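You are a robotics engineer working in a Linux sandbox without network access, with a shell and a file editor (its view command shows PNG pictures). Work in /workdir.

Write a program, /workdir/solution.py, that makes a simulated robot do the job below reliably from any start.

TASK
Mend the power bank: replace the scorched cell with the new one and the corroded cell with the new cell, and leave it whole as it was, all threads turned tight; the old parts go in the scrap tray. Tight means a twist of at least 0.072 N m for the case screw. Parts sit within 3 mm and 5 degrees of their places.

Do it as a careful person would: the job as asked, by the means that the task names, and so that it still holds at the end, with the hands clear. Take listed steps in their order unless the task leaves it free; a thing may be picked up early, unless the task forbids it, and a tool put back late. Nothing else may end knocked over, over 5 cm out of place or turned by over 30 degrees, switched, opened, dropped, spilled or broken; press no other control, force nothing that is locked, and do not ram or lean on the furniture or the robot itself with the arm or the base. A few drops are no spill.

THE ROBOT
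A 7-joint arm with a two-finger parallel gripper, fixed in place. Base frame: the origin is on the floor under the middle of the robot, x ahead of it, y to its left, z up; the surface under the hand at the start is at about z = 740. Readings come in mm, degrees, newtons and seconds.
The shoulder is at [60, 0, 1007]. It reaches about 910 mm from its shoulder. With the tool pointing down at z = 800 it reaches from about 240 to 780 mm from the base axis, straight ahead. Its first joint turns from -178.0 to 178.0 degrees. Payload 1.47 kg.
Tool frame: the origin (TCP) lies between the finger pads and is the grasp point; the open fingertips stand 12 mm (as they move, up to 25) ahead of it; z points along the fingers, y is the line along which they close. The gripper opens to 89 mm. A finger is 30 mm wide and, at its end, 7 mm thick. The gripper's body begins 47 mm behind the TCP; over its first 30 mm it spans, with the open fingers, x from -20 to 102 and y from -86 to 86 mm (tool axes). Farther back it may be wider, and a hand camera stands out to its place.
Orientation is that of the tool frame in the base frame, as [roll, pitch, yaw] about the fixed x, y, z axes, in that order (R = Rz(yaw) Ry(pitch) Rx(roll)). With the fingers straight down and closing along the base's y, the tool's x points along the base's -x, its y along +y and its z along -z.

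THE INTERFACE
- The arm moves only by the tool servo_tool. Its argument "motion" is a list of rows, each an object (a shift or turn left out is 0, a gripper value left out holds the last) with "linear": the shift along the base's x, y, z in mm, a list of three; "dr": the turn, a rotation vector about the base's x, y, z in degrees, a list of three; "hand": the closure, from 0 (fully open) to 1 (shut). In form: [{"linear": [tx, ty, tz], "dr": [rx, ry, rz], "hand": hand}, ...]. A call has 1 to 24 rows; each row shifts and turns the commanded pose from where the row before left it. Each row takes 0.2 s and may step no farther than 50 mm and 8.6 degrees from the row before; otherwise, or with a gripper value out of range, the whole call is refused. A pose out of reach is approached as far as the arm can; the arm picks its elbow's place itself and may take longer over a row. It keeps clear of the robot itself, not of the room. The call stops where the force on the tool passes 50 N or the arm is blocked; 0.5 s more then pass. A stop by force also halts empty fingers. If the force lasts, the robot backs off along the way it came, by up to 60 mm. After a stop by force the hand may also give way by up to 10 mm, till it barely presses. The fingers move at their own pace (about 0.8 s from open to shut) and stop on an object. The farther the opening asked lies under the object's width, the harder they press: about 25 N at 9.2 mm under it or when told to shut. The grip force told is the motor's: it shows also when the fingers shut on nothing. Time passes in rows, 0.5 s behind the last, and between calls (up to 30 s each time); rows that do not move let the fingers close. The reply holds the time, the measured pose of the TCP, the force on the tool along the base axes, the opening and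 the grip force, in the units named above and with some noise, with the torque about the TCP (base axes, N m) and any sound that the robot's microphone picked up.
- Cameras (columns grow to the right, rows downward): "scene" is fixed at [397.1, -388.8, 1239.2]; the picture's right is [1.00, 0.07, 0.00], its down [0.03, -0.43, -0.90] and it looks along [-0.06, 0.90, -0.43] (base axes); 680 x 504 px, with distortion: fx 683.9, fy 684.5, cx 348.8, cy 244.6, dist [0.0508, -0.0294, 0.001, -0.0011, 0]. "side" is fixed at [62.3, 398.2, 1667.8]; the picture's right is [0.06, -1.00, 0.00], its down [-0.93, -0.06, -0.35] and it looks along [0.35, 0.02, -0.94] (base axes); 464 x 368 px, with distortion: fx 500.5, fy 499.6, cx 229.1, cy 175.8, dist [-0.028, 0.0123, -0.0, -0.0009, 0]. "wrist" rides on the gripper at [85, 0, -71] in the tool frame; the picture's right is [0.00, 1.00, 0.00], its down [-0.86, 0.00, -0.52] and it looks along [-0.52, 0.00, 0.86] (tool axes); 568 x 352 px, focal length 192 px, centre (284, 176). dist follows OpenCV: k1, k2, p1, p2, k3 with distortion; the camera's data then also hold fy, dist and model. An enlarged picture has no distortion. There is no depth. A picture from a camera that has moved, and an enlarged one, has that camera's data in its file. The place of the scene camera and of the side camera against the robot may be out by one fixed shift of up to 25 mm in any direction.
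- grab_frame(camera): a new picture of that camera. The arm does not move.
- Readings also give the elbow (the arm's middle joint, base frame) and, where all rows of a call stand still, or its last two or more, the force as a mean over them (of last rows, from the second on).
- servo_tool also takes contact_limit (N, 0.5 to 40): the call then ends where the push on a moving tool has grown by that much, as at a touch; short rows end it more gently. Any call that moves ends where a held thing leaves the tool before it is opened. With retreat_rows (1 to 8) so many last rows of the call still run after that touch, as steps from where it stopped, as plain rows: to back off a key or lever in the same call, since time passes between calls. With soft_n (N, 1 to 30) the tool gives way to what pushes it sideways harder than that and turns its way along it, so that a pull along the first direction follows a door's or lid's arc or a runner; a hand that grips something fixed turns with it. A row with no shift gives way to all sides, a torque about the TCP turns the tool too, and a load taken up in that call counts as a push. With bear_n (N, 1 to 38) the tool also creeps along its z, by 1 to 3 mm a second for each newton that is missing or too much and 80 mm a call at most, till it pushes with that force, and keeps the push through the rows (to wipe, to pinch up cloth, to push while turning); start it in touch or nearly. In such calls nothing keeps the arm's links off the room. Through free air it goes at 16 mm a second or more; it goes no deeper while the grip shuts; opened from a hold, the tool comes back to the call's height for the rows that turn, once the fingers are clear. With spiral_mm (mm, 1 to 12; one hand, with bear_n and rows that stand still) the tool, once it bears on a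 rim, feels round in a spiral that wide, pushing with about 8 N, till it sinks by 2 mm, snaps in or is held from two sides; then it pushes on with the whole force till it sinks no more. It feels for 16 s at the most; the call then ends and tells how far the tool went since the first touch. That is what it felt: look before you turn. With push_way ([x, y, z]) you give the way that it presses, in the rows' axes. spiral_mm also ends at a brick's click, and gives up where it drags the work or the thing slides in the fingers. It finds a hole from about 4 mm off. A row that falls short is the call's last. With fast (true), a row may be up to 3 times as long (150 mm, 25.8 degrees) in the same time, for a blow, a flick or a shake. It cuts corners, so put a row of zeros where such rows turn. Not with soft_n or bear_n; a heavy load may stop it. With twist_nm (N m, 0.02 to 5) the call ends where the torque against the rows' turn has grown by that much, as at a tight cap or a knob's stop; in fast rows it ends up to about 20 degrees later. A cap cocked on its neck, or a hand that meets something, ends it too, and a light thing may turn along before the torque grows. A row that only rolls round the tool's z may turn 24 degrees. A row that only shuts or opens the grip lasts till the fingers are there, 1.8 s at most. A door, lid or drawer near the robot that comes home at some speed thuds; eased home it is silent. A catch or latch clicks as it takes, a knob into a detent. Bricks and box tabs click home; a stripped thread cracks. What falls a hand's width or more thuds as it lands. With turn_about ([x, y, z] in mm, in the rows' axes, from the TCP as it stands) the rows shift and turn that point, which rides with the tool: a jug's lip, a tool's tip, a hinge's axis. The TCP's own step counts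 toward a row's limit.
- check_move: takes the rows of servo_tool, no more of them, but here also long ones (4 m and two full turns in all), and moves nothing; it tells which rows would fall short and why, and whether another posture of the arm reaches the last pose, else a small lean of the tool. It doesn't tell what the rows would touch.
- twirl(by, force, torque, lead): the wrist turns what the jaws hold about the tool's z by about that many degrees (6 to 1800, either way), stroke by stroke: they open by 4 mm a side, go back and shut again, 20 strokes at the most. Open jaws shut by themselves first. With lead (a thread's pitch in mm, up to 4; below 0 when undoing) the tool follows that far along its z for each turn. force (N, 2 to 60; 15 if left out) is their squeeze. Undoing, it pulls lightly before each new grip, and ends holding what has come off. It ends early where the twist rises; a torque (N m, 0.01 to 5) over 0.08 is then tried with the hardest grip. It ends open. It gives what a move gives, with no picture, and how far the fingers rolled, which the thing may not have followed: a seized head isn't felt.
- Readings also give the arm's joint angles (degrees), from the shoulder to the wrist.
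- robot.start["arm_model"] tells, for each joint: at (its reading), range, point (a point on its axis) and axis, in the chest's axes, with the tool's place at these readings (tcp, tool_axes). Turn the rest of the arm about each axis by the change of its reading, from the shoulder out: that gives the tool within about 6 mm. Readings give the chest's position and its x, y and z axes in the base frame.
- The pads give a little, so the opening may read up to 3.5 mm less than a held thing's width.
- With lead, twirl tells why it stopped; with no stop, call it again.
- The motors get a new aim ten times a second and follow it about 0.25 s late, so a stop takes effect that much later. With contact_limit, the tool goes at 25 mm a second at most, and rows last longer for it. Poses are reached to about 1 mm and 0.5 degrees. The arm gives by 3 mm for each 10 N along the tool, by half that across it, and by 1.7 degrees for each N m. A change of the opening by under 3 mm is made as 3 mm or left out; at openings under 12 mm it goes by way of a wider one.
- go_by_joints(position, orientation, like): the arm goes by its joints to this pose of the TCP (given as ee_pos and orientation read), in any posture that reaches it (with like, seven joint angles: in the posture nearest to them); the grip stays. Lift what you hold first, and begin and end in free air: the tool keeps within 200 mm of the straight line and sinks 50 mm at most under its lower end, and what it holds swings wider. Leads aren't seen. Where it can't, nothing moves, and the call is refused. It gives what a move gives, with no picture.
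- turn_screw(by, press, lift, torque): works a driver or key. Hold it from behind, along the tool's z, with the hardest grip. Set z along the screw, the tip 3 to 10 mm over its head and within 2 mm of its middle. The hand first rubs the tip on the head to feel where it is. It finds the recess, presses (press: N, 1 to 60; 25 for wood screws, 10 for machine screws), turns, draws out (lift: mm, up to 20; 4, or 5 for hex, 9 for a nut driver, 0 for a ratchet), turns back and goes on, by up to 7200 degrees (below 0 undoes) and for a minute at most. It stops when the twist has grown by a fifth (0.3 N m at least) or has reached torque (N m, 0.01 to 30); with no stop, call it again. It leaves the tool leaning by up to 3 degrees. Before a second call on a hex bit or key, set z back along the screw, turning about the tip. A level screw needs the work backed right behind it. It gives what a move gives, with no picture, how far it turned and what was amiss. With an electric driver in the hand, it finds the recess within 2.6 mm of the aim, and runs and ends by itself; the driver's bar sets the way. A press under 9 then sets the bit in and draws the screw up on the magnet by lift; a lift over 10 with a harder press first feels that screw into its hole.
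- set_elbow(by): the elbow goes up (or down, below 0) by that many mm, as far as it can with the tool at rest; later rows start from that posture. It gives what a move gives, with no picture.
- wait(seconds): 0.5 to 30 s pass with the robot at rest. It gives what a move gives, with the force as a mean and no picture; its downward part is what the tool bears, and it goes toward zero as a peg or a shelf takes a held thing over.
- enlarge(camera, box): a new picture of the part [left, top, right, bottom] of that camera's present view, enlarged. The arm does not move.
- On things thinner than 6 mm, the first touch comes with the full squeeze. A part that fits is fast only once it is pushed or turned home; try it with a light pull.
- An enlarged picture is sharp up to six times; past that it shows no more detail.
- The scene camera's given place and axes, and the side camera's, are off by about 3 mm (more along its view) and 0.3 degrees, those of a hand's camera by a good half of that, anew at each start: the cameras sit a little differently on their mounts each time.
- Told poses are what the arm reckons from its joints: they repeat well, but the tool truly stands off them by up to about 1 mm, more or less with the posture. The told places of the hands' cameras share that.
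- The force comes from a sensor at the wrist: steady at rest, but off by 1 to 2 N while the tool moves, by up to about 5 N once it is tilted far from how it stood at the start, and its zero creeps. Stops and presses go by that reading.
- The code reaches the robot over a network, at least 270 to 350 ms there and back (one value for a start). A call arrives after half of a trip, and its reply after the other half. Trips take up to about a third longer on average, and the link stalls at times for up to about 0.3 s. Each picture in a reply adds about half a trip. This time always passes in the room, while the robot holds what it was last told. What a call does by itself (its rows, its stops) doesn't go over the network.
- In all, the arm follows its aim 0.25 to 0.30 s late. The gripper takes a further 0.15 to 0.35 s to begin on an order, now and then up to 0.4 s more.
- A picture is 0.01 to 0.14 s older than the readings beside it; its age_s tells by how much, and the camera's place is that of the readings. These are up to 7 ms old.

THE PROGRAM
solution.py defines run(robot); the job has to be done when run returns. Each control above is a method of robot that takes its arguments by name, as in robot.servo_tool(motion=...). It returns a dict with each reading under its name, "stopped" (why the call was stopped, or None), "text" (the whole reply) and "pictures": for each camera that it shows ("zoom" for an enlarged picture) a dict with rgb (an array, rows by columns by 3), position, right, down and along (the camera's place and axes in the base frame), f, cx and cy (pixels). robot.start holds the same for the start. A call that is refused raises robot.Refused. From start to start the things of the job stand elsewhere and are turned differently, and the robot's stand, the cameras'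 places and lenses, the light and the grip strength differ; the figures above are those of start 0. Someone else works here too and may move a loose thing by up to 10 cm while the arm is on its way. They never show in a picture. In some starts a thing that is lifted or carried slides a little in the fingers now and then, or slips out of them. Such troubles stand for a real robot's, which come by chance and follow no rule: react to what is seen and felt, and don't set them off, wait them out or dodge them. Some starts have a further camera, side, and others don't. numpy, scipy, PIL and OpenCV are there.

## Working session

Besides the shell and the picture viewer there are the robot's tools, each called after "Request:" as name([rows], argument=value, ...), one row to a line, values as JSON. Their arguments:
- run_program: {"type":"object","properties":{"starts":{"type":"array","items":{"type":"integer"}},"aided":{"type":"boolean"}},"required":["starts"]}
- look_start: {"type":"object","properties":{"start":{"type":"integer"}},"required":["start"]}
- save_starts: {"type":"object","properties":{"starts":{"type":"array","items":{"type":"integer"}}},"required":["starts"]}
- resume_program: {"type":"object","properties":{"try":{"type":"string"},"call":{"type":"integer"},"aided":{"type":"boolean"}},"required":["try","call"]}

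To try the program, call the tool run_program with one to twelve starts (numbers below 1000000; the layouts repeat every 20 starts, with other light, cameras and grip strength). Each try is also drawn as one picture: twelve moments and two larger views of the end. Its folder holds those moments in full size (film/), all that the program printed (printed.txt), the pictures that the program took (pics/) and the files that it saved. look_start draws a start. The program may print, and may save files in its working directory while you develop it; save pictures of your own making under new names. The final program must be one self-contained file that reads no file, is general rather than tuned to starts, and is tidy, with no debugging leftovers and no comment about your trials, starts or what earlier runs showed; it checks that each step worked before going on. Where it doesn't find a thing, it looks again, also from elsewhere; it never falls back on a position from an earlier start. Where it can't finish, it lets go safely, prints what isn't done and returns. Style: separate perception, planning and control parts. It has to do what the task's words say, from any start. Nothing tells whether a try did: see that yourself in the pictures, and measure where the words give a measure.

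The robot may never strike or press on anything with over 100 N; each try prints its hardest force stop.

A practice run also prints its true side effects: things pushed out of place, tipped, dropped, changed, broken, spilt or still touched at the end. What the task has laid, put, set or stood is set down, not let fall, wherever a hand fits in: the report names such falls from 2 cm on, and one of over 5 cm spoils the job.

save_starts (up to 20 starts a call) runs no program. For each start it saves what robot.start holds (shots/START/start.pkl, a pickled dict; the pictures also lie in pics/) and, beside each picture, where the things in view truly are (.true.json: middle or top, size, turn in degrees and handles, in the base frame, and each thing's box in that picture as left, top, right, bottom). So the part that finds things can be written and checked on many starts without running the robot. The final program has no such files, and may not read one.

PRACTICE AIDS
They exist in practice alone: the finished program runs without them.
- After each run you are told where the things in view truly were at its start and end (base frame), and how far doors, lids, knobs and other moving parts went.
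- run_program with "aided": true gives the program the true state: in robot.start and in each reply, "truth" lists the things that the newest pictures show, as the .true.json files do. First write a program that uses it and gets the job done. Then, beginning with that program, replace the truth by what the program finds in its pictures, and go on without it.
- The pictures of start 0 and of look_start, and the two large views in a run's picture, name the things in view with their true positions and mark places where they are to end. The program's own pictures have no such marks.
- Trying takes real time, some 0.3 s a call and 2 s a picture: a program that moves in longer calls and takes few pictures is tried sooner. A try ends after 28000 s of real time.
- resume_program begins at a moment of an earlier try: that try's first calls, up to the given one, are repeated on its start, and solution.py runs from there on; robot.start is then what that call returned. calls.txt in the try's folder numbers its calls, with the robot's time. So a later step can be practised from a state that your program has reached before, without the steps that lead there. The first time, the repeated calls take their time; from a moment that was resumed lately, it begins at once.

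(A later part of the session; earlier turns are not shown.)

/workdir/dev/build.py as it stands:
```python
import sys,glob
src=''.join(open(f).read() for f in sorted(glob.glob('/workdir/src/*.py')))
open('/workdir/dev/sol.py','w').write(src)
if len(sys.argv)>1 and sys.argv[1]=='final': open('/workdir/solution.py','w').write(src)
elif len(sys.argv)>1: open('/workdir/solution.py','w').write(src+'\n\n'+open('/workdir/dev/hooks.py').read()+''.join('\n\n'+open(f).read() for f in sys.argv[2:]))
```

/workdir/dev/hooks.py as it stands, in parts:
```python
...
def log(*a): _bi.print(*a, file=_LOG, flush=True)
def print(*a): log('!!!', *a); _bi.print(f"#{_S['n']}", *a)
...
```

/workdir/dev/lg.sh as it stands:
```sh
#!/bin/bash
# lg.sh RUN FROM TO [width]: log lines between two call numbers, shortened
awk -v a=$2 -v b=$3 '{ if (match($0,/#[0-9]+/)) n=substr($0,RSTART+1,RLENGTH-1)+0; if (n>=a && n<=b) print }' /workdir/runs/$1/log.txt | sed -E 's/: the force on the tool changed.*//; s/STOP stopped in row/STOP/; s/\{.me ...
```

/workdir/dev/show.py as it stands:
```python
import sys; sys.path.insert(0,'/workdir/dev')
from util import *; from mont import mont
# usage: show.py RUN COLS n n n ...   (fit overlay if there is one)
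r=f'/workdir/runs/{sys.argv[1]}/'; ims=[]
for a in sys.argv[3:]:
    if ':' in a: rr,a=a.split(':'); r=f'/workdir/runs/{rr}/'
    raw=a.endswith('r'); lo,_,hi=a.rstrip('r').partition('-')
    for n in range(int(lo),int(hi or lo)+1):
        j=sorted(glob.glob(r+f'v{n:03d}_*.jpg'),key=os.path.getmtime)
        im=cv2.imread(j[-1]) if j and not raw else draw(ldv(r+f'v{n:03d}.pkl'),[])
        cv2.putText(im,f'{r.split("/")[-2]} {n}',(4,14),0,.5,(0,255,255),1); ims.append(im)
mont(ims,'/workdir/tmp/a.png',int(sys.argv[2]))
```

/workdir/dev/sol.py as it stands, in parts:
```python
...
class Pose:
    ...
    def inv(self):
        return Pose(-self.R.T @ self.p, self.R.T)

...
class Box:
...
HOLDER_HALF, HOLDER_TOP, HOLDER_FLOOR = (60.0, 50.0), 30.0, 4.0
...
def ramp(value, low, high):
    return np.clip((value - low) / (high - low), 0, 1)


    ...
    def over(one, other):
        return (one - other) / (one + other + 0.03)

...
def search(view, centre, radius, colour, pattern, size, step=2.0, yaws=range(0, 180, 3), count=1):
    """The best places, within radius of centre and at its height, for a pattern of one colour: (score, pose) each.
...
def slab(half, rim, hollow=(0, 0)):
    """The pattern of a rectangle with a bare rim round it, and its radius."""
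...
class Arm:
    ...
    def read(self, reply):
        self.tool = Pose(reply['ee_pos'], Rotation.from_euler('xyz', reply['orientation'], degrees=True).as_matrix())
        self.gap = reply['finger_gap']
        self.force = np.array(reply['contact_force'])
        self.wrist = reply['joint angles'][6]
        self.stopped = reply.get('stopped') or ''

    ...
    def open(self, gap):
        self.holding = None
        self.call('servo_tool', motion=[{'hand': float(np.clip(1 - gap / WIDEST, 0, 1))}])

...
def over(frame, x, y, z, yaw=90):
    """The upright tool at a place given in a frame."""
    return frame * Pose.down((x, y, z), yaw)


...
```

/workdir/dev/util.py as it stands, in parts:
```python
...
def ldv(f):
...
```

View /workdir/tmp/a.png

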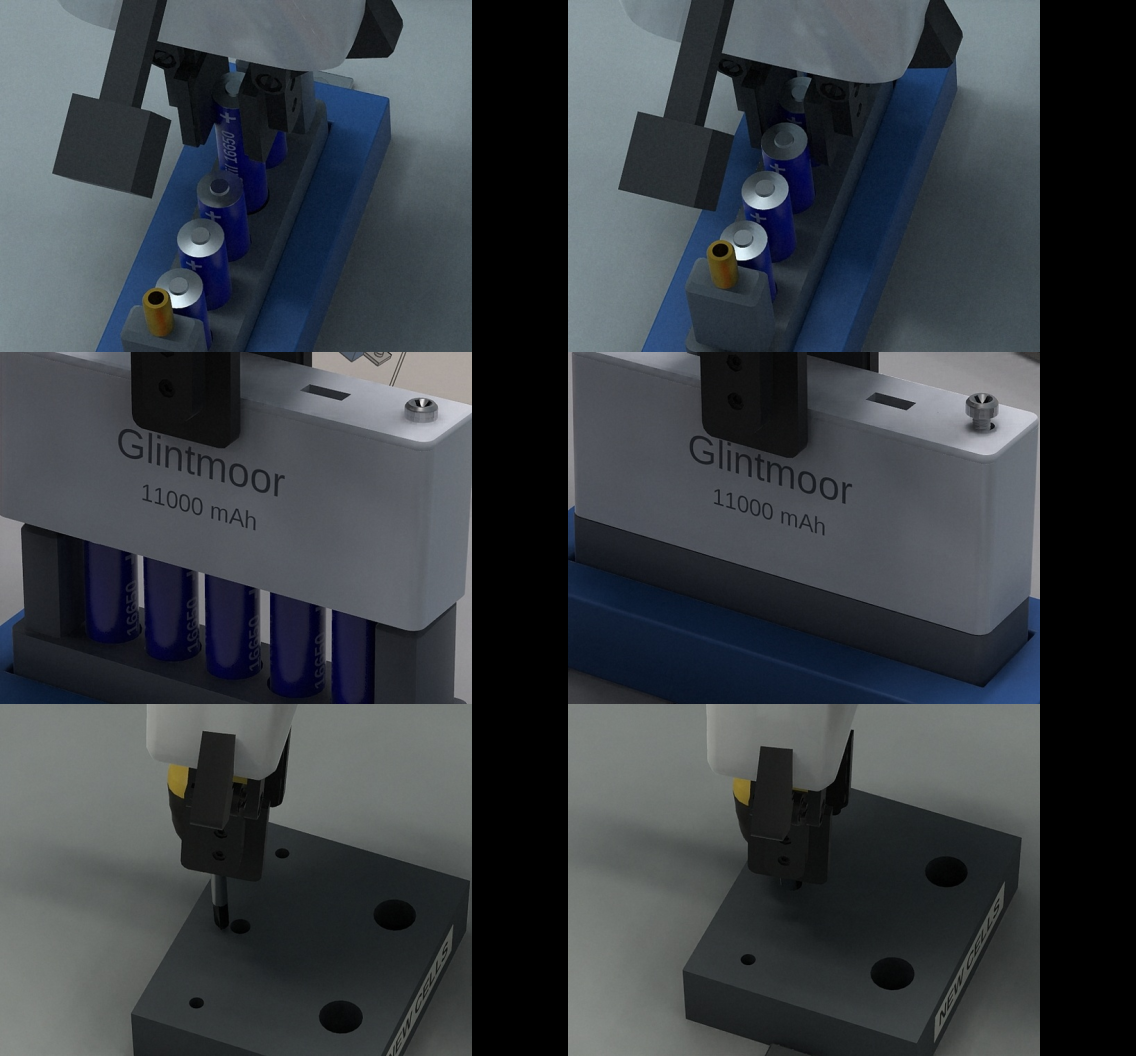

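```bash
cd /workdir && dev/lg.sh 022_start23 372 404 140 | grep -v "text:\|pic"; dev/lg.sh 022_start23 428 434 140; for s in 25 31 33; do echo $s; grep "find_tip\|lower<with_driver\|drive<with.*STOP\|choose_hold.*82\." runs/022_start$s/log.txt | sed -E 's/T \[[^]]*\]//; s/ +/ /g' | cut -c1-175; done
```

```text
#372 810s go<look_at_driver<with_driver [245.66 -51.71 150.] y90.0 t[0.3 -0.1] F [0.8 0.1 0.1] Tz 0.01 g 53.6 0.1 
 > find_cap [245.7 33.6 90.] y101.0 t[0. 0.]
 > choose_hold [('hold', array([0. , -0.9, 82.]), 0), '[245.87 28.21 4.] y101.0 t[0. 0.]', '[-0.52 -0.74 106.] y-179.8 t[0. 0.]']
#378 820s open<shut<grasp [246.92 28.12 86.1] y101.3 t[0.1 0.1] F [0.9 -0.2 0.4] Tz 0.0 g 34.1 21.2 
#380 827s carry<measure_tip<with_driver [7.21 -68.07 124.6] y177.8 t[0.1 0.2] F [0.8 0.2 -0.6] Tz -0.01 g 34.1 22.1 
#381 830s carry<measure_tip<with_driver [-0.23 0.38 189.9] y-179.9 t[0.1 0.] F [0.9 0.1 -0.7] Tz -0.01 g 34.1 21.7 
#382 836s feel<measure_tip<with_driver [0.05 0.53 177.8] y-179.9 t[0. -0.] F [0.6 -0.1 0.3] Tz 0.0 g 34.1 22.1 STOP 23
#383 837s rise<measure_tip<with_driver [-0.02 0.46 180.7] y-179.9 t[0.1 0.] F [0.6 0.1 -0.6] Tz 0.0 g 34.1 22.0 
 > find_tip [-1.3 3.14 81.8]
#385 840s carry<drive<with_driver [-61.68 -4.59 199.3] y-179.9 t[0.1 0.] F [0.9 0.2 -0.8] Tz 0.01 g 34.1 21.7 
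#386 842s drive<with_driver<do_up [-61.47 -4.37 188.3] y-179.9 t[0.1 0.] F [0.9 0.2 -0.5] Tz 0.0 g 34.1 21.9 
#387 844s settle<drive<with_driver [-61.19 -3.95 188.4] y-179.9 t[0. -0.] F [0.8 0.4 -0.7] Tz 0.01 g 34.1 22.2 
#388 866s drive<with_driver<do_up [-60.62 1.71 178.8] y118.7 t[1.9 0.6] F [0.7 0.4 1.4] Tz 0.0 g 33.5 22.4 STOP the twist has grown {'turned
#389 868s rise<drive<with_driver [-60.19 1.99 193.7] y118.6 t[1.9 0.6] F [0.8 0.4 -0.8] Tz 0.0 g 33.5 21.7 
#390 872s carry<drive<with_driver [57.75 -4.19 198.6] y180.0 t[-0. -0.1] F [0.8 0.4 -0.7] Tz -0.01 g 33.5 21.8 
#391 873s drive<with_driver<do_up [57.46 -3.76 188.6] y179.9 t[-0. -0.1] F [0.7 0.4 -0.5] Tz 0.0 g 33.5 21.9 
#392 895s drive<with_driver<do_up [60.58 -0.23 178.9] y128.2 t[2.9 -0.6] F [0.6 0.4 1.] Tz 0.0 g 33.5 21.9 STOP the twist has grown {'turned
#393 897s rise<drive<with_driver [60.58 0.05 193.6] y128.1 t[2.9 -0.6] F [0.6 0.4 -0.6] Tz 0.0 g 33.5 21.8 
#394 901s carry<measure_tip<with_driver [-2. -4.07 189.5] y-179.9 t[-0.2 0.2] F [0.8 0.6 -0.7] Tz 0.0 g 33.5 21.9 
#395 906s feel<measure_tip<with_driver [-1.44 -3.22 177.8] y180.0 t[-0.2 0.2] F [0.5 0.4 0.3] Tz 0.0 g 33.5 21.7 STOP 22
#396 907s rise<measure_tip<with_driver [-1.65 -3.43 180.7] y180.0 t[-0.2 0.2] F [0.6 0.3 -0.7] Tz -0.01 g 33.5 22.0 
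 > find_tip [-2. 2.35 81.79]
#398 914s carry<with_driver<do_up [156.65 -30.07 123.2] y129.2 t[0.1 -0.1] F [0.4 0.3 -0.8] Tz -0.01 g 33.5 21.7 
#399 917s carry<with_driver<do_up [243.11 29.25 123.9] y101.5 t[0. -0.2] F [0.6 0.1 -0.7] Tz 0.0 g 33.5 21.8 
#400 918s lower<with_driver<do_up [243.11 29.11 123.4] y101.0 t[0. -0.1] F [0.6 0.4 -0.7] Tz -0.01 g 33.5 21.4 
#401 921s feel<lower<with_driver [242.89 29.18 112.1] y101.0 t[0. -0.1] F [0.6 0.4 0.6] Tz 0.0 g 33.5 21.7 STOP 13
#402 923s rise<lower<with_driver [242.97 29.25 116.7] y101.0 t[0. -0.1] F [0.6 0.5 -0.7] Tz -0.01 g 33.5 21.6 
#403 924s lower<with_driver<do_up [243.04 29.32 116.7] y101.0 t[0. -0.1] F [0.5 0.5 -0.8] Tz 0.0 g 33.5 21.9 
#404 926s feel<lower<with_driver [243.25 29.54 111.8] y101.0 t[0. -0.2] F [0.8 0.4 0.3] Tz 0.01 g 33.5 22.0 STOP 7
#428 964s feel<lower<with_driver [242.4 27.42 112.1] y101.0 t[-0.1 -0.1] F [0.6 0.3 0.2] Tz 0.01 g 33.5 21.9 STOP 6
#429 965s rise<lower<with_driver [242.33 27.34 116.9] y101.0 t[-0.1 -0.1] F [0.8 0.4 -1.] Tz 0.0 g 33.5 22.1 
!!! The screwdriver: it does not go into its place.
#430 970s carry<let_go<with_driver [91.83 -94.23 93.5] y101.0 t[-0.1 -0.1] F [0.8 0.5 -0.8] Tz 0.0 g 33.5 21.9 
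#431 974s feel<let_go<with_driver [91.76 -94.16 81.9] y101.0 t[-0.1 -0.1] F [0.7 0.3 0.] Tz 0.0 g 33.5 22.1 STOP 12
#432 975s open<let_go<with_driver [91.76 -94.16 81.9] y101.0 t[-0.1 -0.1] F [0.6 0.3 0.] Tz 0.0 g 54.1 0.1 
#433 978s rise<let_go<with_driver [91.55 -94.79 145.3] y101.0 t[-0.1 -0.1] F [0.6 0.4 -0.5] Tz -0.01 g 54.1 0.1 {'heard': 'thud, thud'}
#434 981s go<hunt<with_driver [79.31 -95.56 169.8] y-179.9 t[0.1 -0.3] F [0.5 0.5 -0.4] Tz 0.0 g 88.9 0.1 
25
 > choose_hold [('hold', array([-0., -0., 70.]), 0), '[21.44 -0.47 10.01] y0.1 t[0. 0.]', '[-282.73 49.31 2. ] y0.0 t[0. 0.]']
 > choose_hold [('hold', array([ 0. , 3.2, 82. ]), 0), '[249.81 28.01 3.99] y101.0 t[0. 0.]', '[ -0.51 0.14 106. ] y179.8 t[0. 0.]']
 > find_tip [-0.4 3.15 81.71]
#399 863s drive<with_driver<do_up [-60.36 1. 178.7 ] y124.0 t[1.6 1.2] F [ 0.7 -0.3 0.4] g 34.0 28.2 q7 -44 STOP the twist has grown {'turned': 4.0}
#403 892s drive<with_driver<do_up [ 58.15 -0.06 178.7 ] y119.9 t[ 0.9 -0.1] F [ 0.1 -0.8 0.6] g 34.0 28.1 q7 -52 STOP the twist has grown {'turned': 20.0}
 > find_tip [-0.7 2.69 81.89]
#411 915s lower<with_driver<do_up [247.1 28.26 123.6 ] y101.0 t[-0.1 0.2] F [ 0.5 -0.5 -0.9] g 34.0 27.5 q7 -50 
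#412 921s feel<lower<with_driver [247.17 28.47 95.4 ] y101.0 t[-0.1 0.2] F [ 0.4 -0.5 -0.9] g 34.0 28.0 q7 -51 
#413 923s feel<lower<with_driver [246.89 28.05 86.1 ] y101.0 t[-0.2 0.3] F [ 0.7 -1.1 0.3] g 34.0 28.2 q7 -50 STOP stopped in row 10: the force on the tool changed by as much 
31
 > choose_hold [('hold', array([ 0., 3., 82.]), 0), '[249.69 27.88 3.99] y100.0 t[0. 0.]', '[ 0.58 0.2 106. ] y179.5 t[0. 0.]']
 > find_tip [ 0.6 3.27 82.1 ]
#393 883s drive<with_driver<do_up [-59.54 2.3 178.9 ] y121.2 t[1.6 2. ] F [0.3 0.4 1.6] g 34.0 20.2 q7 -28 STOP the twist has grown {'turned': 19.0}
#397 913s drive<with_driver<do_up [ 59.96 -0.61 178.9 ] y102.4 t[ 1.9 -0.9] F [-0.1 0.8 1. ] g 34.0 20.7 q7 -26 STOP the twist has grown {'turned': 19.0}
 > find_tip [-0.3 2.32 81.89]
#405 937s lower<with_driver<do_up [247.37 26.92 124. ] y100.1 t[-0.2 -0. ] F [-0.1 0.7 -0.3] g 34.0 20.4 q7 -40 
#406 943s feel<lower<with_driver [247.09 27.77 95.8 ] y100.1 t[-0.2 -0. ] F [ 0.3 0.8 -0.1] g 34.0 20.4 q7 -40 
#407 946s feel<lower<with_driver [247.44 27.98 86.3 ] y100.1 t[-0.2 -0. ] F [-0. 0.6 0.9] g 34.0 20.3 q7 -40 STOP stopped in row 11: the force on the tool changed by as much a
33
 > choose_hold [('hold', array([ 0. , 3.1, 82. ]), 0), '[250.13 27.5 3.99] y101.0 t[0. 0.]', '[ 0.8 0.05 106. ] y179.7 t[0. 0.]']
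 > find_tip [ 4.9 0.69 80.1 ]
#386 874s drive<with_driver<do_up [-56.77 0.15 177.1 ] y126.1 t[0.1 2.9] F [-0.8 -0.1 1.7] g 33.7 26.7 q7 -38 STOP the twist has grown {'turned': 4.0}
#390 902s drive<with_driver<do_up [ 61.03 0.63 177.1 ] y121.0 t[-0.5 3.4] F [-0.8 -0.6 1.1] g 33.7 26.9 q7 -46 STOP the twist has grown {'turned': 4.0}
 > find_tip [ 5. 0.58 79.92]
#398 926s lower<with_driver<do_up [249.8 22.3 121.8] y100.9 t[-0.2 -0. ] F [-0.8 -0.4 0.1] g 33.7 26.9 q7 -47 
#399 931s feel<lower<with_driver [250.22 21.88 93.9 ] y100.9 t[-0.2 -0. ] F [-0.6 0.1 0.3] g 33.7 27.4 q7 -47 
#400 934s feel<lower<with_driver [250.36 22.3 84. ] y100.9 t[-0.2 -0. ] F [-0.6 -0.4 1.2] g 33.7 26.9 q7 -47 STOP stopped in row 11: the force on the tool changed by as much a
```

```bash
cd /workdir && grep -h "fit_pose" <(for d in runs/022_start* runs/021_start*; do grep -A1 "fit find_holder" $d/log.txt | tail -1 | sed "s|^|$d|"; done) | cut -c1-110; python3 dev/show.py 022_start20 3 9 022_start23:8-9 022_start21:9 022_start26:9 022_start32:9
```

```text
runs/022_start20  > fit_pose ['[250.22 -32.13  -0.  ] y179.8 t[0. 0.]', 0.5294117647058824]
runs/022_start21  > fit_pose ['[249.9   -0.49  -0.01] y-180.0 t[ 0. -0.]', 0.8928571428571429]
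runs/022_start23  > fit_pose ['[245.85   0.21  -0.  ] y180.0 t[0. 0.]', 0.6886792452830188]
runs/022_start25  > fit_pose ['[249.81   0.01  -0.01] y180.0 t[ 0. -0.]', 0.9071428571428571]
runs/022_start26  > fit_pose ['[249.83  -1.01  -0.01] y180.0 t[ 0. -0.]', 0.9]
runs/022_start27  > fit_pose ['[250.32  -0.94  -0.01] y180.0 t[ 0. -0.]', 0.9142857142857143]
runs/022_start28  > fit_pose ['[249.5    0.92  -0.  ] y179.9 t[ 0. -0.]', 0.8899082568807339]
runs/022_start29  > fit_pose ['[249.95  -1.06  -0.01] y-180.0 t[ 0. -0.]', 0.9071428571428571]
runs/022_start30  > fit_pose ['[249.64  -0.14  -0.  ] y179.9 t[0. 0.]', 0.8490566037735849]
runs/022_start31  > fit_pose ['[249.67  -0.12  -0.01] y180.0 t[ 0. -0.]', 0.8928571428571429]
runs/022_start32  > fit_pose ['[245.33   0.3   -0.  ] y180.0 t[ 0. -0.]', 0.631578947368421]
runs/022_start33  > fit_pose ['[250.13  -0.5   -0.01] y180.0 t[ 0. -0.]', 0.9071428571428571]
runs/021_start2  > fit_pose ['[249.85  -0.43  -0.01] y180.0 t[ 0. -0.]', 0.9]
runs/021_start4  > fit_pose ['[250.18  -0.02  -0.01] y180.0 t[ 0. -0.]', 0.9]
runs/021_start5  > fit_pose ['[249.46  -1.66  -0.01] y180.0 t[ 0. -0.]', 0.9071428571428571]
```

View /workdir/tmp/a.png

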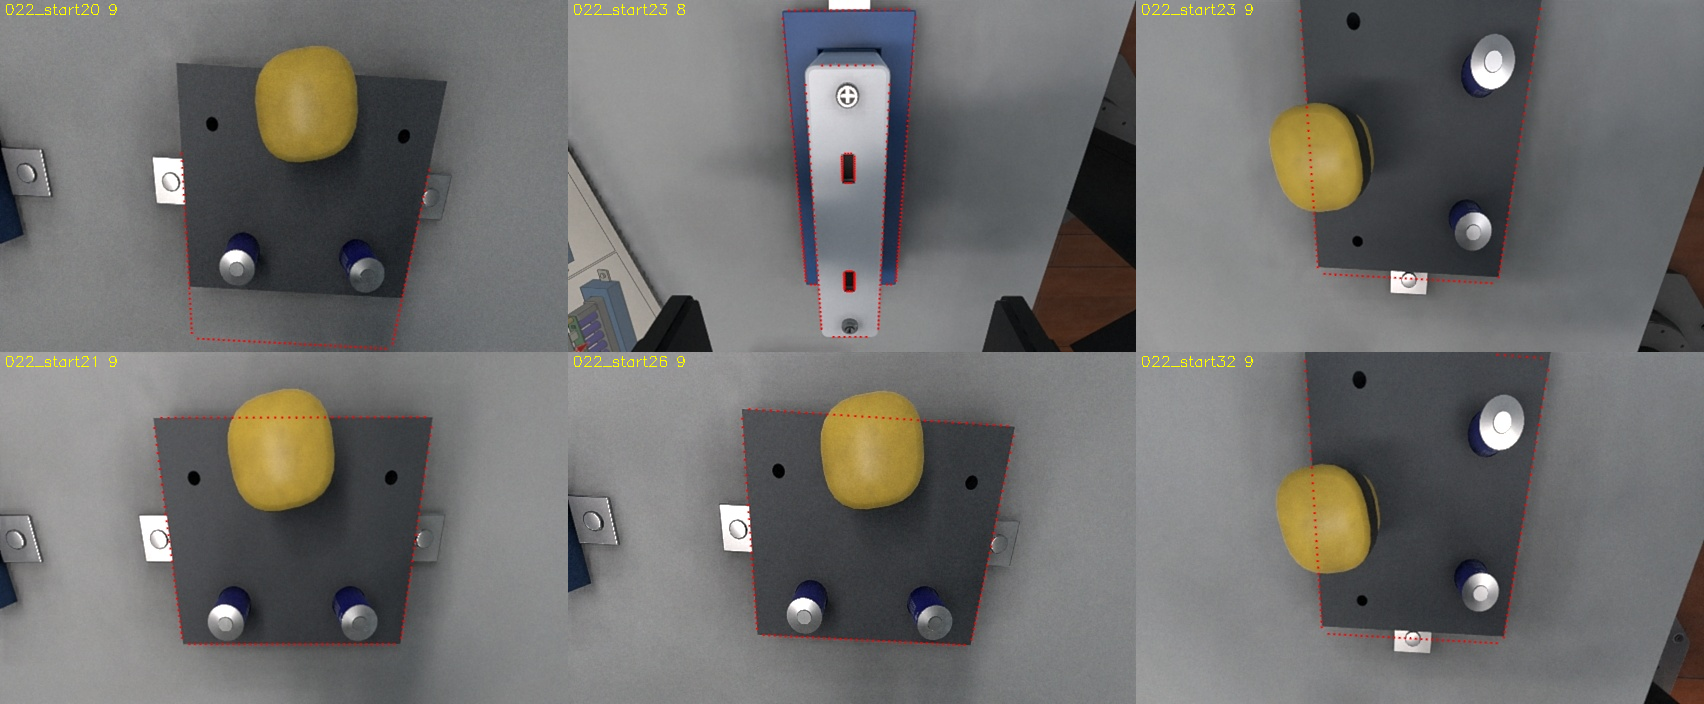

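```bash
cd /workdir && dev/lg.sh 022_start30 160 168 150 | grep -v "fit\|pic"; grep "#166 " runs/022_start30/log.txt | cut -c100-300;  dev/lg.sh 022_start32 200 207 150 | grep -v "fit\|pic"; grep "#205 " runs/022_start32/log.txt | cut -c100-300; grep -h "left the tool\|held t" runs/018*/log.txt | cut -c1-250; echo; for d in runs/022_start*; do grep -h "fit in_hand" $d/log.txt | awk -v d=$d '{gsub(/[\[\]]/," "); if ($7>2.5||$7<-2.5||$5>2.5||$5<-2.5) print d,$0}'; done | cut -c1-150
```

```text
#164 358s open<shut<grasp [-17.82 -0.37 79.5] y-179.7 t[14.2 0.1] F [-0.1 -0.2 0.] Tz -0.01 g 16.1 28.2 
#166 366s carry<scrap<replace [-184.87 54.54 112.2] y135.6 t[10.1 -9.7] F [0.1 -0.2 -0.3] Tz -0.01 g 0.0 22.2 STOP 24: the held thing left the tool; t
!!! The scorched cell: it slipped out of the fingers.
#167 368s open<let_go<scrap [-184.58 54.54 112.1] y135.7 t[10.1 -9.7] F [-0.1 -0.3 -0.3] Tz -0.01 g 27.9 0.0 
#168 370s rise<let_go<scrap [-184.8 54.76 145.2] y135.7 t[10.1 -9.7] F [-0.1 -0.5 -0.4] Tz -0.02 g 27.9 0.1 
.071, 0.014, -0.01] g 0.0 22.2 q7 -28 STOP stopped in row 24: the held thing left the tool; the commanded pose is now the measured one 
#203 433s open<shut<grasp [20.7 -0.71 80.1] y-180.0 t[-0.3 -0.3] F [-0.5 0.5 0.6] Tz 0.0 g 16.0 22.2 
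#205 437s carry<scrap<replace [16.88 -33.42 117.] y-180.0 t[0. -0.1] F [-0.1 0.6 0.5] Tz 0.0 g 0.0 18.2 STOP 9: the held thing left the tool; the comm
!!! The corroded cell: it slipped out of the fingers.
#206 439s open<let_go<scrap [16.88 -33.32 117.] y-179.9 t[-0. 0.] F [-0.3 0.5 0.4] Tz 0.0 g 28.1 0.0 
#207 441s rise<let_go<scrap [17.28 -33.42 144.8] y-179.9 t[0. -0.1] F [-0.5 0.2 0.2] Tz 0.0 g 28.1 0.1 
08, -0.03, 0.0] g 0.0 18.2 q7 -106 STOP stopped in row 9: the held thing left the tool; the commanded pose is now the measured one 
#171 364s move<go [ 52.73  -7.97 194.9 ] y152.8 t[-0.  -0.1] F [ 0.1 -0.2  0.3] T [0.021, 0.021, 0.0] g 0.0 19.9 q7 -64 STOP stopped in row 13: the held thing left the tool; the commanded pose is now the measured one {'heard': 'thud'}
#116 257s move<pick [  1.15   0.11 136.2 ] y180.0 t[-0.1 -0.1] F [0.5 0.2 0.7] T [-0.007, 0.064, -0.01] g 0.0 17.0 q7 -101 STOP stopped in row 5: the held thing left the tool; the commanded pose is now the measured one 
#128 286s open<shut<pick [  0.73   2.52 120.3 ] y180.0 t[-0.2 -0.5] F [ 0.4 -0.4  0.3] T [0.064, 0.064, 0.0] g 0.0 22.6 q7 -98 STOP stopped in row 1: the held thing left the tool; the commanded pose is now the measured one {'mean force': [-5.95, -5.1
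#130 288s move<pick [  0.81   3.01 124.6 ] y180.0 t[-0.2 -0.5] F [-0.  -0.4  0.1] T [0.049, -0.007, 0.0] g 0.0 22.2 q7 -98 STOP stopped in row 3: the held thing left the tool; the commanded pose is now the measured one 
#208 448s move<go [279.62 -27.9  192.4 ] y89.8 t[-0.1 -0.2] F [ 0.4 -0.2 -0.3] T [0.01, 0.09, 0.01] g 0.0 23.1 q7 -56 STOP stopped in row 3: the held thing left the tool; the commanded pose is now the measured one 
#240 524s move<go [-11.33  -5.72 150.2 ] y180.0 t[0. 0.] F [-0.2  0.1  0. ] T [-0.0, -0.042, -0.01] g 0.0 18.9 q7 -107 STOP stopped in row 10: the held thing left the tool; the commanded pose is now the measured one {'heard': 'thud'}

runs/022_start23   fit in_hand<check_grip<mount  'v041'  x   0.18  0.1   5.46  0.01 -0.1  -0.01  share 0.92
runs/022_start27   fit in_hand<check_grip<mount  'v024'  x  -3.65 -0.03  4.19 -0.    5.29 -0.    share 0.87
runs/022_start27   fit in_hand<check_grip<lower  'v025'  x  -1.77 -0.04  3.62  0.   11.64  0.    share 0.86
runs/022_start29   fit in_hand<check_grip<mount  'v041'  x  -2.67  0.07 13.73  0.05 -0.45 -0.04  share 0.92
```

```bash
cd /workdir && python3 - <<'E'
import sys; sys.path.insert(0,'dev'); from ed import sub
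sub('b',"'dark': lambda: ramp(-(r + g + b) / 3, -0.7, -0.55) * ramp(-np.abs(over(b, r)), -0.25, -0.15),",
        "'dark': lambda: ramp(-(r + g + b) / 3, -0.9, -0.3) * ramp(-np.abs(over(b, r)), -0.25, -0.15),")
E
python3 dev/build.py; cat >> dev/util.py <<'E'
def pics(who,runs='02[1-9]_*'):
    """saved views whose log line has this text"""
    import re
    for d in sorted(glob.glob('/workdir/runs/'+runs)):
        if not os.path.exists(d+'/log.txt'): continue
        for m in re.finditer(r'pic (v\d+) (\S+)',open(d+'/log.txt').read()):
            if re.search(who,m[2]):
                v=ldv(f'{d}/{m[1]}.pkl'); v.run=os.path.basename(d); yield v
def loc(v,p):
    q=v.bench.fixture.inv()*p; up=q.R[:,2]
    return f"{np.round(q.p,1)} y{q.yaw:.1f} up{np.round(up,2)}"
E
cat > tmp/t3.py <<'E'
import sys; sys.path.insert(0,'/workdir/dev')
from util import *; from sol import *
for v in pics('^overviews','02[12]_*'):
    f=v.bench.fixture
    r=search(v, f((0, 0, HOLDER_TOP)), 380, 'dark', *slab(HOLDER_HALF, 16), 4.0,count=2)
    print(v.run,v.name,[(round(s,2),loc(v,p)[:30]) for s,p in r])
for v in pics('^look_at_holder','02[12]_*'):
    near=v.bench.holder
    (s,p),=search(v, near((0, 0, HOLDER_TOP)), 50, 'dark', *slab(HOLDER_HALF, 6, (54, 44)))
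    print(v.run,v.name,round(s,2),loc(v,p)[:30])
E
python3 tmp/t3.py
```

```text
021_start10 v005 [(0.48, '[223.4   2.   30. ] y96.0 up[0'), (0.48, '[   5.7 -181.9   30. ] y162.0 ')]
021_start10 v006 [(0.54, '[ -87.6 -190.5   30. ] y177.0 '), (0.47, '[200.8   7.6  30. ] y78.0 up[0')]
021_start10 v007 [(0.52, '[  82.1 -190.4   30. ] y-177.0'), (0.41, '[  -2.7 -314.9   30. ] y90.0 u')]
021_start2 v005 [(0.47, '[223.4   2.   30. ] y96.0 up[0'), (0.39, '[ -45.2 -193.3   30. ] y177.0 ')]
021_start4 v005 [(0.54, '[ -61.8 -187.8   30. ] y-170.9'), (0.46, '[223.4   2.4  30. ] y96.1 up[0')]
021_start5 v005 [(0.48, '[  -7.  -379.9   30. ] y134.8 '), (0.47, '[220.6   3.9  30. ] y95.8 up[0')]
022_start20 v005 [(0.48, '[223.5   7.4  30. ] y87.0 up[0'), (0.44, '[  -2.9 -167.8   30. ] y144.0 ')]
022_start21 v005 [(0.55, '[ -67.8 -193.3   30. ] y-180.0'), (0.45, '[226.3   4.9  30. ] y96.0 up[0')]
022_start23 v005 [(0.49, '[ -84.7 -187.7   30. ] y-173.9'), (0.48, '[220.6  -0.7  30. ] y96.1 up[0')]
022_start25 v005 [(0.49, '[  -5.7 -379.9   30. ] y138.0 '), (0.45, '[223.4   7.5  30. ] y93.0 up[0')]
022_start26 v005 [(0.48, '[ -62.2 -187.6   30. ] y-171.0'), (0.46, '[226.3   4.7  30. ] y93.0 up[0')]
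022_start27 v005 [(0.52, '[ -13.5 -377.1   30. ] y138.1 '), (0.47, '[220.6   5.1  30. ] y96.1 up[0')]
022_start28 v005 [(0.48, '[223.4   3.6  30. ] y96.4 up[0'), (0.47, '[ -83.4 -188.2   30. ] y-179.6')]
022_start29 v005 [(0.48, '[ -39.5 -193.3   30. ] y177.0 '), (0.44, '[226.3   4.8  30. ] y93.0 up[0')]
022_start30 v005 [(0.49, '[  11.1 -187.6   30. ] y173.9 '), (0.47, '[223.5   7.3  30. ] y92.9 up[0')]
022_start31 v005 [(0.45, '[226.3   5.4  30. ] y93.2 up[0'), (0.45, '[ -41.8 -190.6   30. ] y177.2 ')]
022_start32 v005 [(0.48, '[224.6   3.9  30. ] y93.2 up[0'), (0.47, '[ -42.8 -192.8   30. ] y177.2 ')]
022_start33 v005 [(0.48, '[223.4   2.2  30. ] y96.1 up[0'), (0.41, '[-152.3 -323.6   30. ] y90.1 u')]
021_start2 v009 0.32 [249.7  -0.7  30. ] y-179.9 up
021_start4 v009 0.34 [251.2  -0.2  30. ] y-179.9 up
021_start5 v009 0.36 [250.8  -1.6  30. ] y179.8 up[
022_start20 v009 0.32 [251.1  -0.7  30. ] y180.0 up[
022_start21 v009 0.33 [249.8  -0.3  30. ] y-180.0 up
022_start23 v009 0.28 [242.4  -0.1  30. ] y-177.0 up
022_start25 v009 0.38 [250.2  -0.1  30. ] y180.0 up[
022_start26 v009 0.35 [249.5  -1.1  30. ] y180.0 up[
022_start27 v009 0.35 [251.4  -0.5  30. ] y-180.0 up
022_start28 v009 0.35 [248.6   0.5  30. ] y-179.6 up
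022_start29 v009 0.33 [249.6  -0.6  30. ] y180.0 up[
022_start30 v009 0.31 [245.4  -0.1  30. ] y180.0 up[
022_start31 v009 0.33 [249.2  -0.7  30. ] y-179.9 up
022_start32 v009 0.32 [245.4   0.7  30. ] y-179.9 up
022_start33 v009 0.33 [250.2  -0.8  30. ] y-179.9 up
```

```bash
cd /workdir && python3 - <<'E'
import re,glob,collections
D=collections.defaultdict(list)
for d in sorted(glob.glob('runs/02[12]_*')):
    for m in re.finditer(r'  fit (\S+) \[(.*?)\] x .* share ([\d.]+)',open(d+'/log.txt').read()):
        D[m[1]].append((float(m[3]),d[5:]+':'+m[2].strip("'")[1:4]))
for k,v in D.items():
    v.sort(); print(k,len(v),v[:4],'median',v[len(v)//2][0])
n=0;b=0
for d in sorted(glob.glob('runs/02[12]_*')):
    s=open(d+'/log.txt').read(); print(d[5:], len(re.findall('fit in_hand<check_grip<lower',s)),end='; ')
E
```

```text
find_fixture<locate<prepare 16 [(1.0, '021_start10:004'), (1.0, '021_start2:004'), (1.0, '021_start4:004'), (1.0, '021_start5:004')] median 1.0
find_tray<survey<prepare 15 [(0.0, '022_start30:005'), (1.0, '021_start2:005'), (1.0, '021_start4:005'), (1.0, '021_start5:005')] median 1.0
calibrate<calibrate<prepare 30 [(0.98, '022_start27:006'), (0.98, '022_start27:006'), (0.99, '021_start2:006'), (0.99, '021_start2:006')] median 1.0
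find_holder<look_at_holder<prepare 15 [(0.53, '022_start20:009'), (0.63, '022_start32:009'), (0.69, '022_start23:009'), (0.85, '022_start30:009')] median 0.9
sight<pick<park 30 [(0.94, '021_start2:013'), (0.95, '022_start27:013'), (0.95, '022_start33:013'), (0.96, '022_start21:013')] median 0.98
in_hand<check_grip<park 30 [(0.88, '021_start2:011'), (0.9, '021_start4:011'), (0.91, '022_start27:011'), (0.92, '021_start2:014')] median 0.93
sight<put<park 30 [(0.95, '021_start5:015'), (0.98, '022_start26:012'), (0.99, '021_start2:012'), (0.99, '022_start20:012')] median 1.0
find_case<look_at_case<open_case 15 [(0.66, '022_start21:016'), (0.74, '022_start27:016'), (0.75, '022_start33:016'), (0.77, '022_start28:016')] median 0.86
find_tray<glance_at_tray<look_at_tray 25 [(1.0, '021_start2:020'), (1.0, '021_start2:028'), (1.0, '021_start4:018'), (1.0, '021_start4:026')] median 1.0
sight<pick<scrap 25 [(0.95, '021_start2:021'), (0.98, '022_start20:019'), (0.98, '022_start27:019'), (1.0, '021_start2:029')] median 1.0
find_tray<glance_at_tray<scrap 25 [(0.43, '022_start20:020'), (0.46, '022_start20:022'), (0.74, '022_start31:020'), (0.86, '022_start21:020')] median 0.95
sight<put<scrap 23 [(0.97, '021_start2:031'), (0.97, '022_start23:021'), (0.98, '022_start31:029'), (0.98, '022_start32:021')] median 0.99
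find_case<look_at_case<mount 40 [(0.66, '022_start21:035'), (0.67, '022_start21:030'), (0.68, '022_start21:039'), (0.69, '022_start21:022')] median 0.86
sight<pick<mount 40 [(0.57, '022_start20:025'), (0.93, '021_start4:031'), (0.95, '022_start25:031'), (0.95, '022_start26:031')] median 1.0
in_hand<check_grip<mount 39 [(0.87, '022_start27:024'), (0.9, '021_start2:043'), (0.9, '022_start21:037'), (0.92, '021_start4:037')] median 0.95
sight<put<mount 35 [(0.95, '021_start2:040'), (0.95, '021_start4:038'), (0.95, '022_start33:038'), (0.96, '022_start21:038')] median 1.0
sight<look_at_cover<do_up 7 [(1.0, '021_start2:045'), (1.0, '021_start4:043'), (1.0, '022_start21:043'), (1.0, '022_start23:043')] median 1.0
sight<look_at_cover<with_driver 7 [(0.99, '022_start33:044'), (1.0, '021_start2:046'), (1.0, '021_start4:046'), (1.0, '022_start21:044')] median 1.0
sight<look_at_cover<check 5 [(1.0, '021_start2:053'), (1.0, '021_start4:053'), (1.0, '022_start25:053'), (1.0, '022_start31:053')] median 1.0
sight<look_at_cover<by_hand 2 [(1.0, '021_start4:044'), (1.0, '021_start4:045')] median 1.0
in_hand<check_grip<lower 8 [(0.86, '022_start27:025'), (0.92, '022_start25:043'), (0.92, '022_start31:038'), (0.93, '022_start25:038')] median 0.93
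021_start10 0; 021_start2 0; 021_start4 0; 021_start5 0; 022_start20 0; 022_start21 0; 022_start23 0; 022_start25 2; 022_start26 1; 022_start27 1; 022_start28 1; 022_start29 1; 022_start30 0; 022_start31 2; 022_start32 0; 022_start33 0; 
```

```bash
cd /workdir && for s in 022_start21 022_start23 022_start25 022_start31 022_start33 021_start2 021_start4; do echo $s; awk '/sight<put<mount/{n++} n>=4' runs/$s/log.txt | grep "feel<lower<put\|choose_hold\|fit in_hand" | sed -E 's/T \[.*//; s/ +/ /g; s/.*choose_hold.*, (.*)\]$/ place \1/; s/fit in_hand<check_grip<//' | cut -c1-90 | head -14; done
```

```text
022_start21
 place '[-0.24 -0.9 76.01] y-0.1 t[0. 0.]'
 mount ['v037'] x [ 0.2 -0.03 -0.46 0.01 0.46 -0.01] share 0.90
#249 524s feel<lower<put [ -0.43 -0.45 105.6 ] y179.6 t[-0. -0.1] F [0.8 0.6 0.7] 
 place '[-0.41 -0.54 40.01] y-0.2 t[0. 0.]'
 mount ['v041'] x [ 0.06 -0.06 0.51 -0.01 -0.19 0.07] share 0.92
#268 563s feel<lower<put [ -0.14 -0.59 130.5 ] y-180.0 t[-0. 0.1] F [ 0.6 0.8 -0.1] 
#269 568s feel<lower<put [ -0.07 -0.66 101.5 ] y-179.9 t[-0. 0.1] F [ 0.8 1.1 -0.2] 
#270 571s feel<lower<put [-0.85 -0.17 95.3 ] y-179.9 t[-0. 0.1] F [0.6 0.9 0.5] 
 place '[ 0.7 0.12 106. ] y179.6 t[0. 0.]'
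022_start23
 place '[-0.04 -0.62 76.01] y0.2 t[0. 0.]'
 mount ['v037'] x [ 0.14 0.03 -0.55 -0.01 0.45 0. ] share 0.93
#248 531s feel<lower<put [ -0.09 -0.61 105.1 ] y-179.9 t[-0. 0.] F [1.3 0.5 0.8] 
 place '[-0.05 -0.54 40.01] y0.1 t[0. 0.]'
 mount ['v041'] x [ 0.18 0.1 5.46 0.01 -0.1 -0.01] share 0.92
#267 571s feel<lower<put [ 0.33 -0.89 136.1 ] y180.0 t[0. 0.1] F [ 1. 0.4 -0.2] 
#268 576s feel<lower<put [ 0.26 -0.53 107.2 ] y180.0 t[0. 0.1] F [ 0.9 0.2 -0.3] 
#269 579s feel<lower<put [ -0.09 -0.61 100.4 ] y180.0 t[0. 0.1] F [1. 0.4 0. ] 
 place '[ -0.52 -0.74 106. ] y-179.8 t[0. 0.]'
022_start25
 place '[ 0.27 -0.69 76.01] y0.0 t[0. 0.]'
 mount ['v037'] x [ 0.19 -0.02 -0.39 -0. 0.29 -0.05] share 0.93
#250 521s feel<lower<put [ 0.31 -0.45 121.3 ] y-179.9 t[-0. 0.1] F [ 0.2 -0.1 -0.2] 
 lower ['v038'] x [ 0.28 -0. -0.41 -0. 0.28 -0.04] share 0.93
#254 529s feel<lower<put [ -0.4 -0.45 105.1 ] y-179.9 t[0.1 0.1] F [ 0.3 -0.4 0.5] 
 place '[ 0.31 -0.47 40.01] y-0.0 t[0. 0.]'
 mount ['v042'] x [-0.45 0.05 0.42 -0.01 0.01 -0.04] share 0.92
#273 568s feel<lower<put [ 0.09 -0.38 133.5 ] y179.8 t[ 0.1 -0.1] F [ 0.4 -0.4 0.2] 
 lower ['v043'] x [-0.44 0.04 0.41 -0.01 -0.09 0. ] share 0.92
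#277 573s feel<lower<put [ 0.59 0.4 133.5 ] y-179.7 t[ 0.1 -0.1] F [ 0.1 -0.6 0.2] 
#280 581s feel<lower<put [ -1.32 -0.38 110.1 ] y179.8 t[-0. -0.1] F [ 0.2 -0.4 -0.5] 
#281 584s feel<lower<put [-1.67 -0.45 95.6 ] y179.8 t[-0. -0.1] F [0.1 0.1 0.5] 
 place '[ -0.51 0.14 106. ] y179.8 t[0. 0.]'
022_start31
 place '[ 0.16 0.28 76.01] y0.2 t[0. 0.]'
 mount ['v037'] x [ 0.11 0.13 -0.81 -0.03 0.63 0.13] share 0.93
#250 538s feel<lower<put [ 0.42 0.7 120.8 ] y-179.8 t[-0.7 -0.2] F [-0. 0.3 -0.1] 
 lower ['v038'] x [-0.02 -0.04 -0.03 0.01 0.5 -0.02] share 0.92
#254 547s feel<lower<put [ -0.71 0.27 104.9 ] y-179.3 t[-0.8 0.1] F [0.1 0. 0.6] 
 place '[ 0.2 0.24 40.01] y0.2 t[0. 0.]'
 mount ['v042'] x [-0.21 0.1 0.24 0.02 -0.25 -0.01] share 0.95
#273 587s feel<lower<put [ 0.35 0.63 132.6 ] y-179.5 t[-0.2 -0.1] F [-0.2 -0.1 -0.6] 
 lower ['v043'] x [-0.25 0.09 0.2 0.02 -0.41 0.03] share 0.95
#277 596s feel<lower<put [ 0.57 -0.01 108.4 ] y180.0 t[0.2 0.2] F [-0.1 0.4 -0.5] 
#278 600s feel<lower<put [ 0.28 0.56 94.2 ] y180.0 t[0.2 0.1] F [-0.4 0.2 0.1] 
 place '[ 0.58 0.2 106. ] y179.5 t[0. 0.]'
022_start33
 place '[-0.08 -0.75 76.01] y0.1 t[0. 0.]'
 mount ['v037'] x [ 0.04 0.01 -0.81 0. 0.36 -0.04] share 0.93
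#247 537s feel<lower<put [ -0.48 -0.61 104.4 ] y179.9 t[-0. -0.1] F [-0.7 -0.4 0.7] 
 place '[-0.16 -0.89 40.01] y0.0 t[0. 0.]'
 mount ['v041'] x [ 0.07 0.04 0.13 -0.01 0.08 0.05] share 0.93
#266 577s feel<lower<put [ 0.01 -1.38 131. ] y180.0 t[ 0.1 -0.2] F [-0.6 -0.4 -0.3] 
#267 582s feel<lower<put [ 0.44 -1.1 102. ] y180.0 t[ 0.1 -0.2] F [-0.6 -0.4 -0.1] 
#268 585s feel<lower<put [ 0.44 -1.1 95.8 ] y180.0 t[-0. -0.2] F [-0.6 -0.2 0.4] 
 place '[ 0.8 0.05 106. ] y179.7 t[0. 0.]'
021_start2
 place '[-0.01 -0.09 76.01] y0.1 t[0. 0.]'
 mount ['v039'] x [ 0.24 0.04 -0.5 -0.01 0.22 -0. ] share 0.93
#254 543s feel<lower<put [ 0.05 0.16 105.5 ] y180.0 t[-0. -0.2] F [0.1 0. 0.7] 
 place '[-0.01 -0.1 40.02] y0.0 t[0. 0.]'
 mount ['v043'] x [ 0.34 0.07 0.48 -0.02 0.01 -0.12] share 0.90
#273 583s feel<lower<put [ 0.83 -0.05 127. ] y-179.9 t[ 0.2 -0.1] F [ 0.1 0.3 -0.5] 
#274 588s feel<lower<put [ 0.83 -0.05 98.9 ] y-179.9 t[ 0.2 -0.1] F [-0. 0.1 -0.8] 
#275 590s feel<lower<put [ 1.04 0.02 96.1 ] y-179.9 t[ 0.1 -0.1] F [0.1 0.2 0. ] 
 place '[ 0.71 0.15 106. ] y179.7 t[0. 0.]'
021_start4
 place '[-0.51 -0.46 76.01] y0.1 t[0. 0.]'
 mount ['v037'] x [ 0.49 -0. -0.69 0. 0.31 0.02] share 0.92
#247 529s feel<lower<put [ -0.92 -0.2 105.1 ] y-179.8 t[-0.1 -0. ] F [-0.1 -0.4 0.2] 
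 place '[-0.4 -0.47 40.02] y0.1 t[0. 0.]'
 mount ['v041'] x [ 0.31 -0.09 0.35 -0.03 -0.2 0.06] share 0.92
#266 569s feel<lower<put [ -0.84 -0.41 127.2 ] y-180.0 t[-0.1 0.1] F [-0.2 0.2 -0.7] 
#267 574s feel<lower<put [-0.63 -0.2 98.7 ] y-180.0 t[-0.1 0.1] F [-0.1 -0.1 -0.7] 
#268 576s feel<lower<put [-0.49 0.09 95.8 ] y-180.0 t[-0.1 0.1] F [-0.2 0.1 -0.2] 
 place '[ -0.05 0.38 106. ] y179.7 t[0. 0.]'
```

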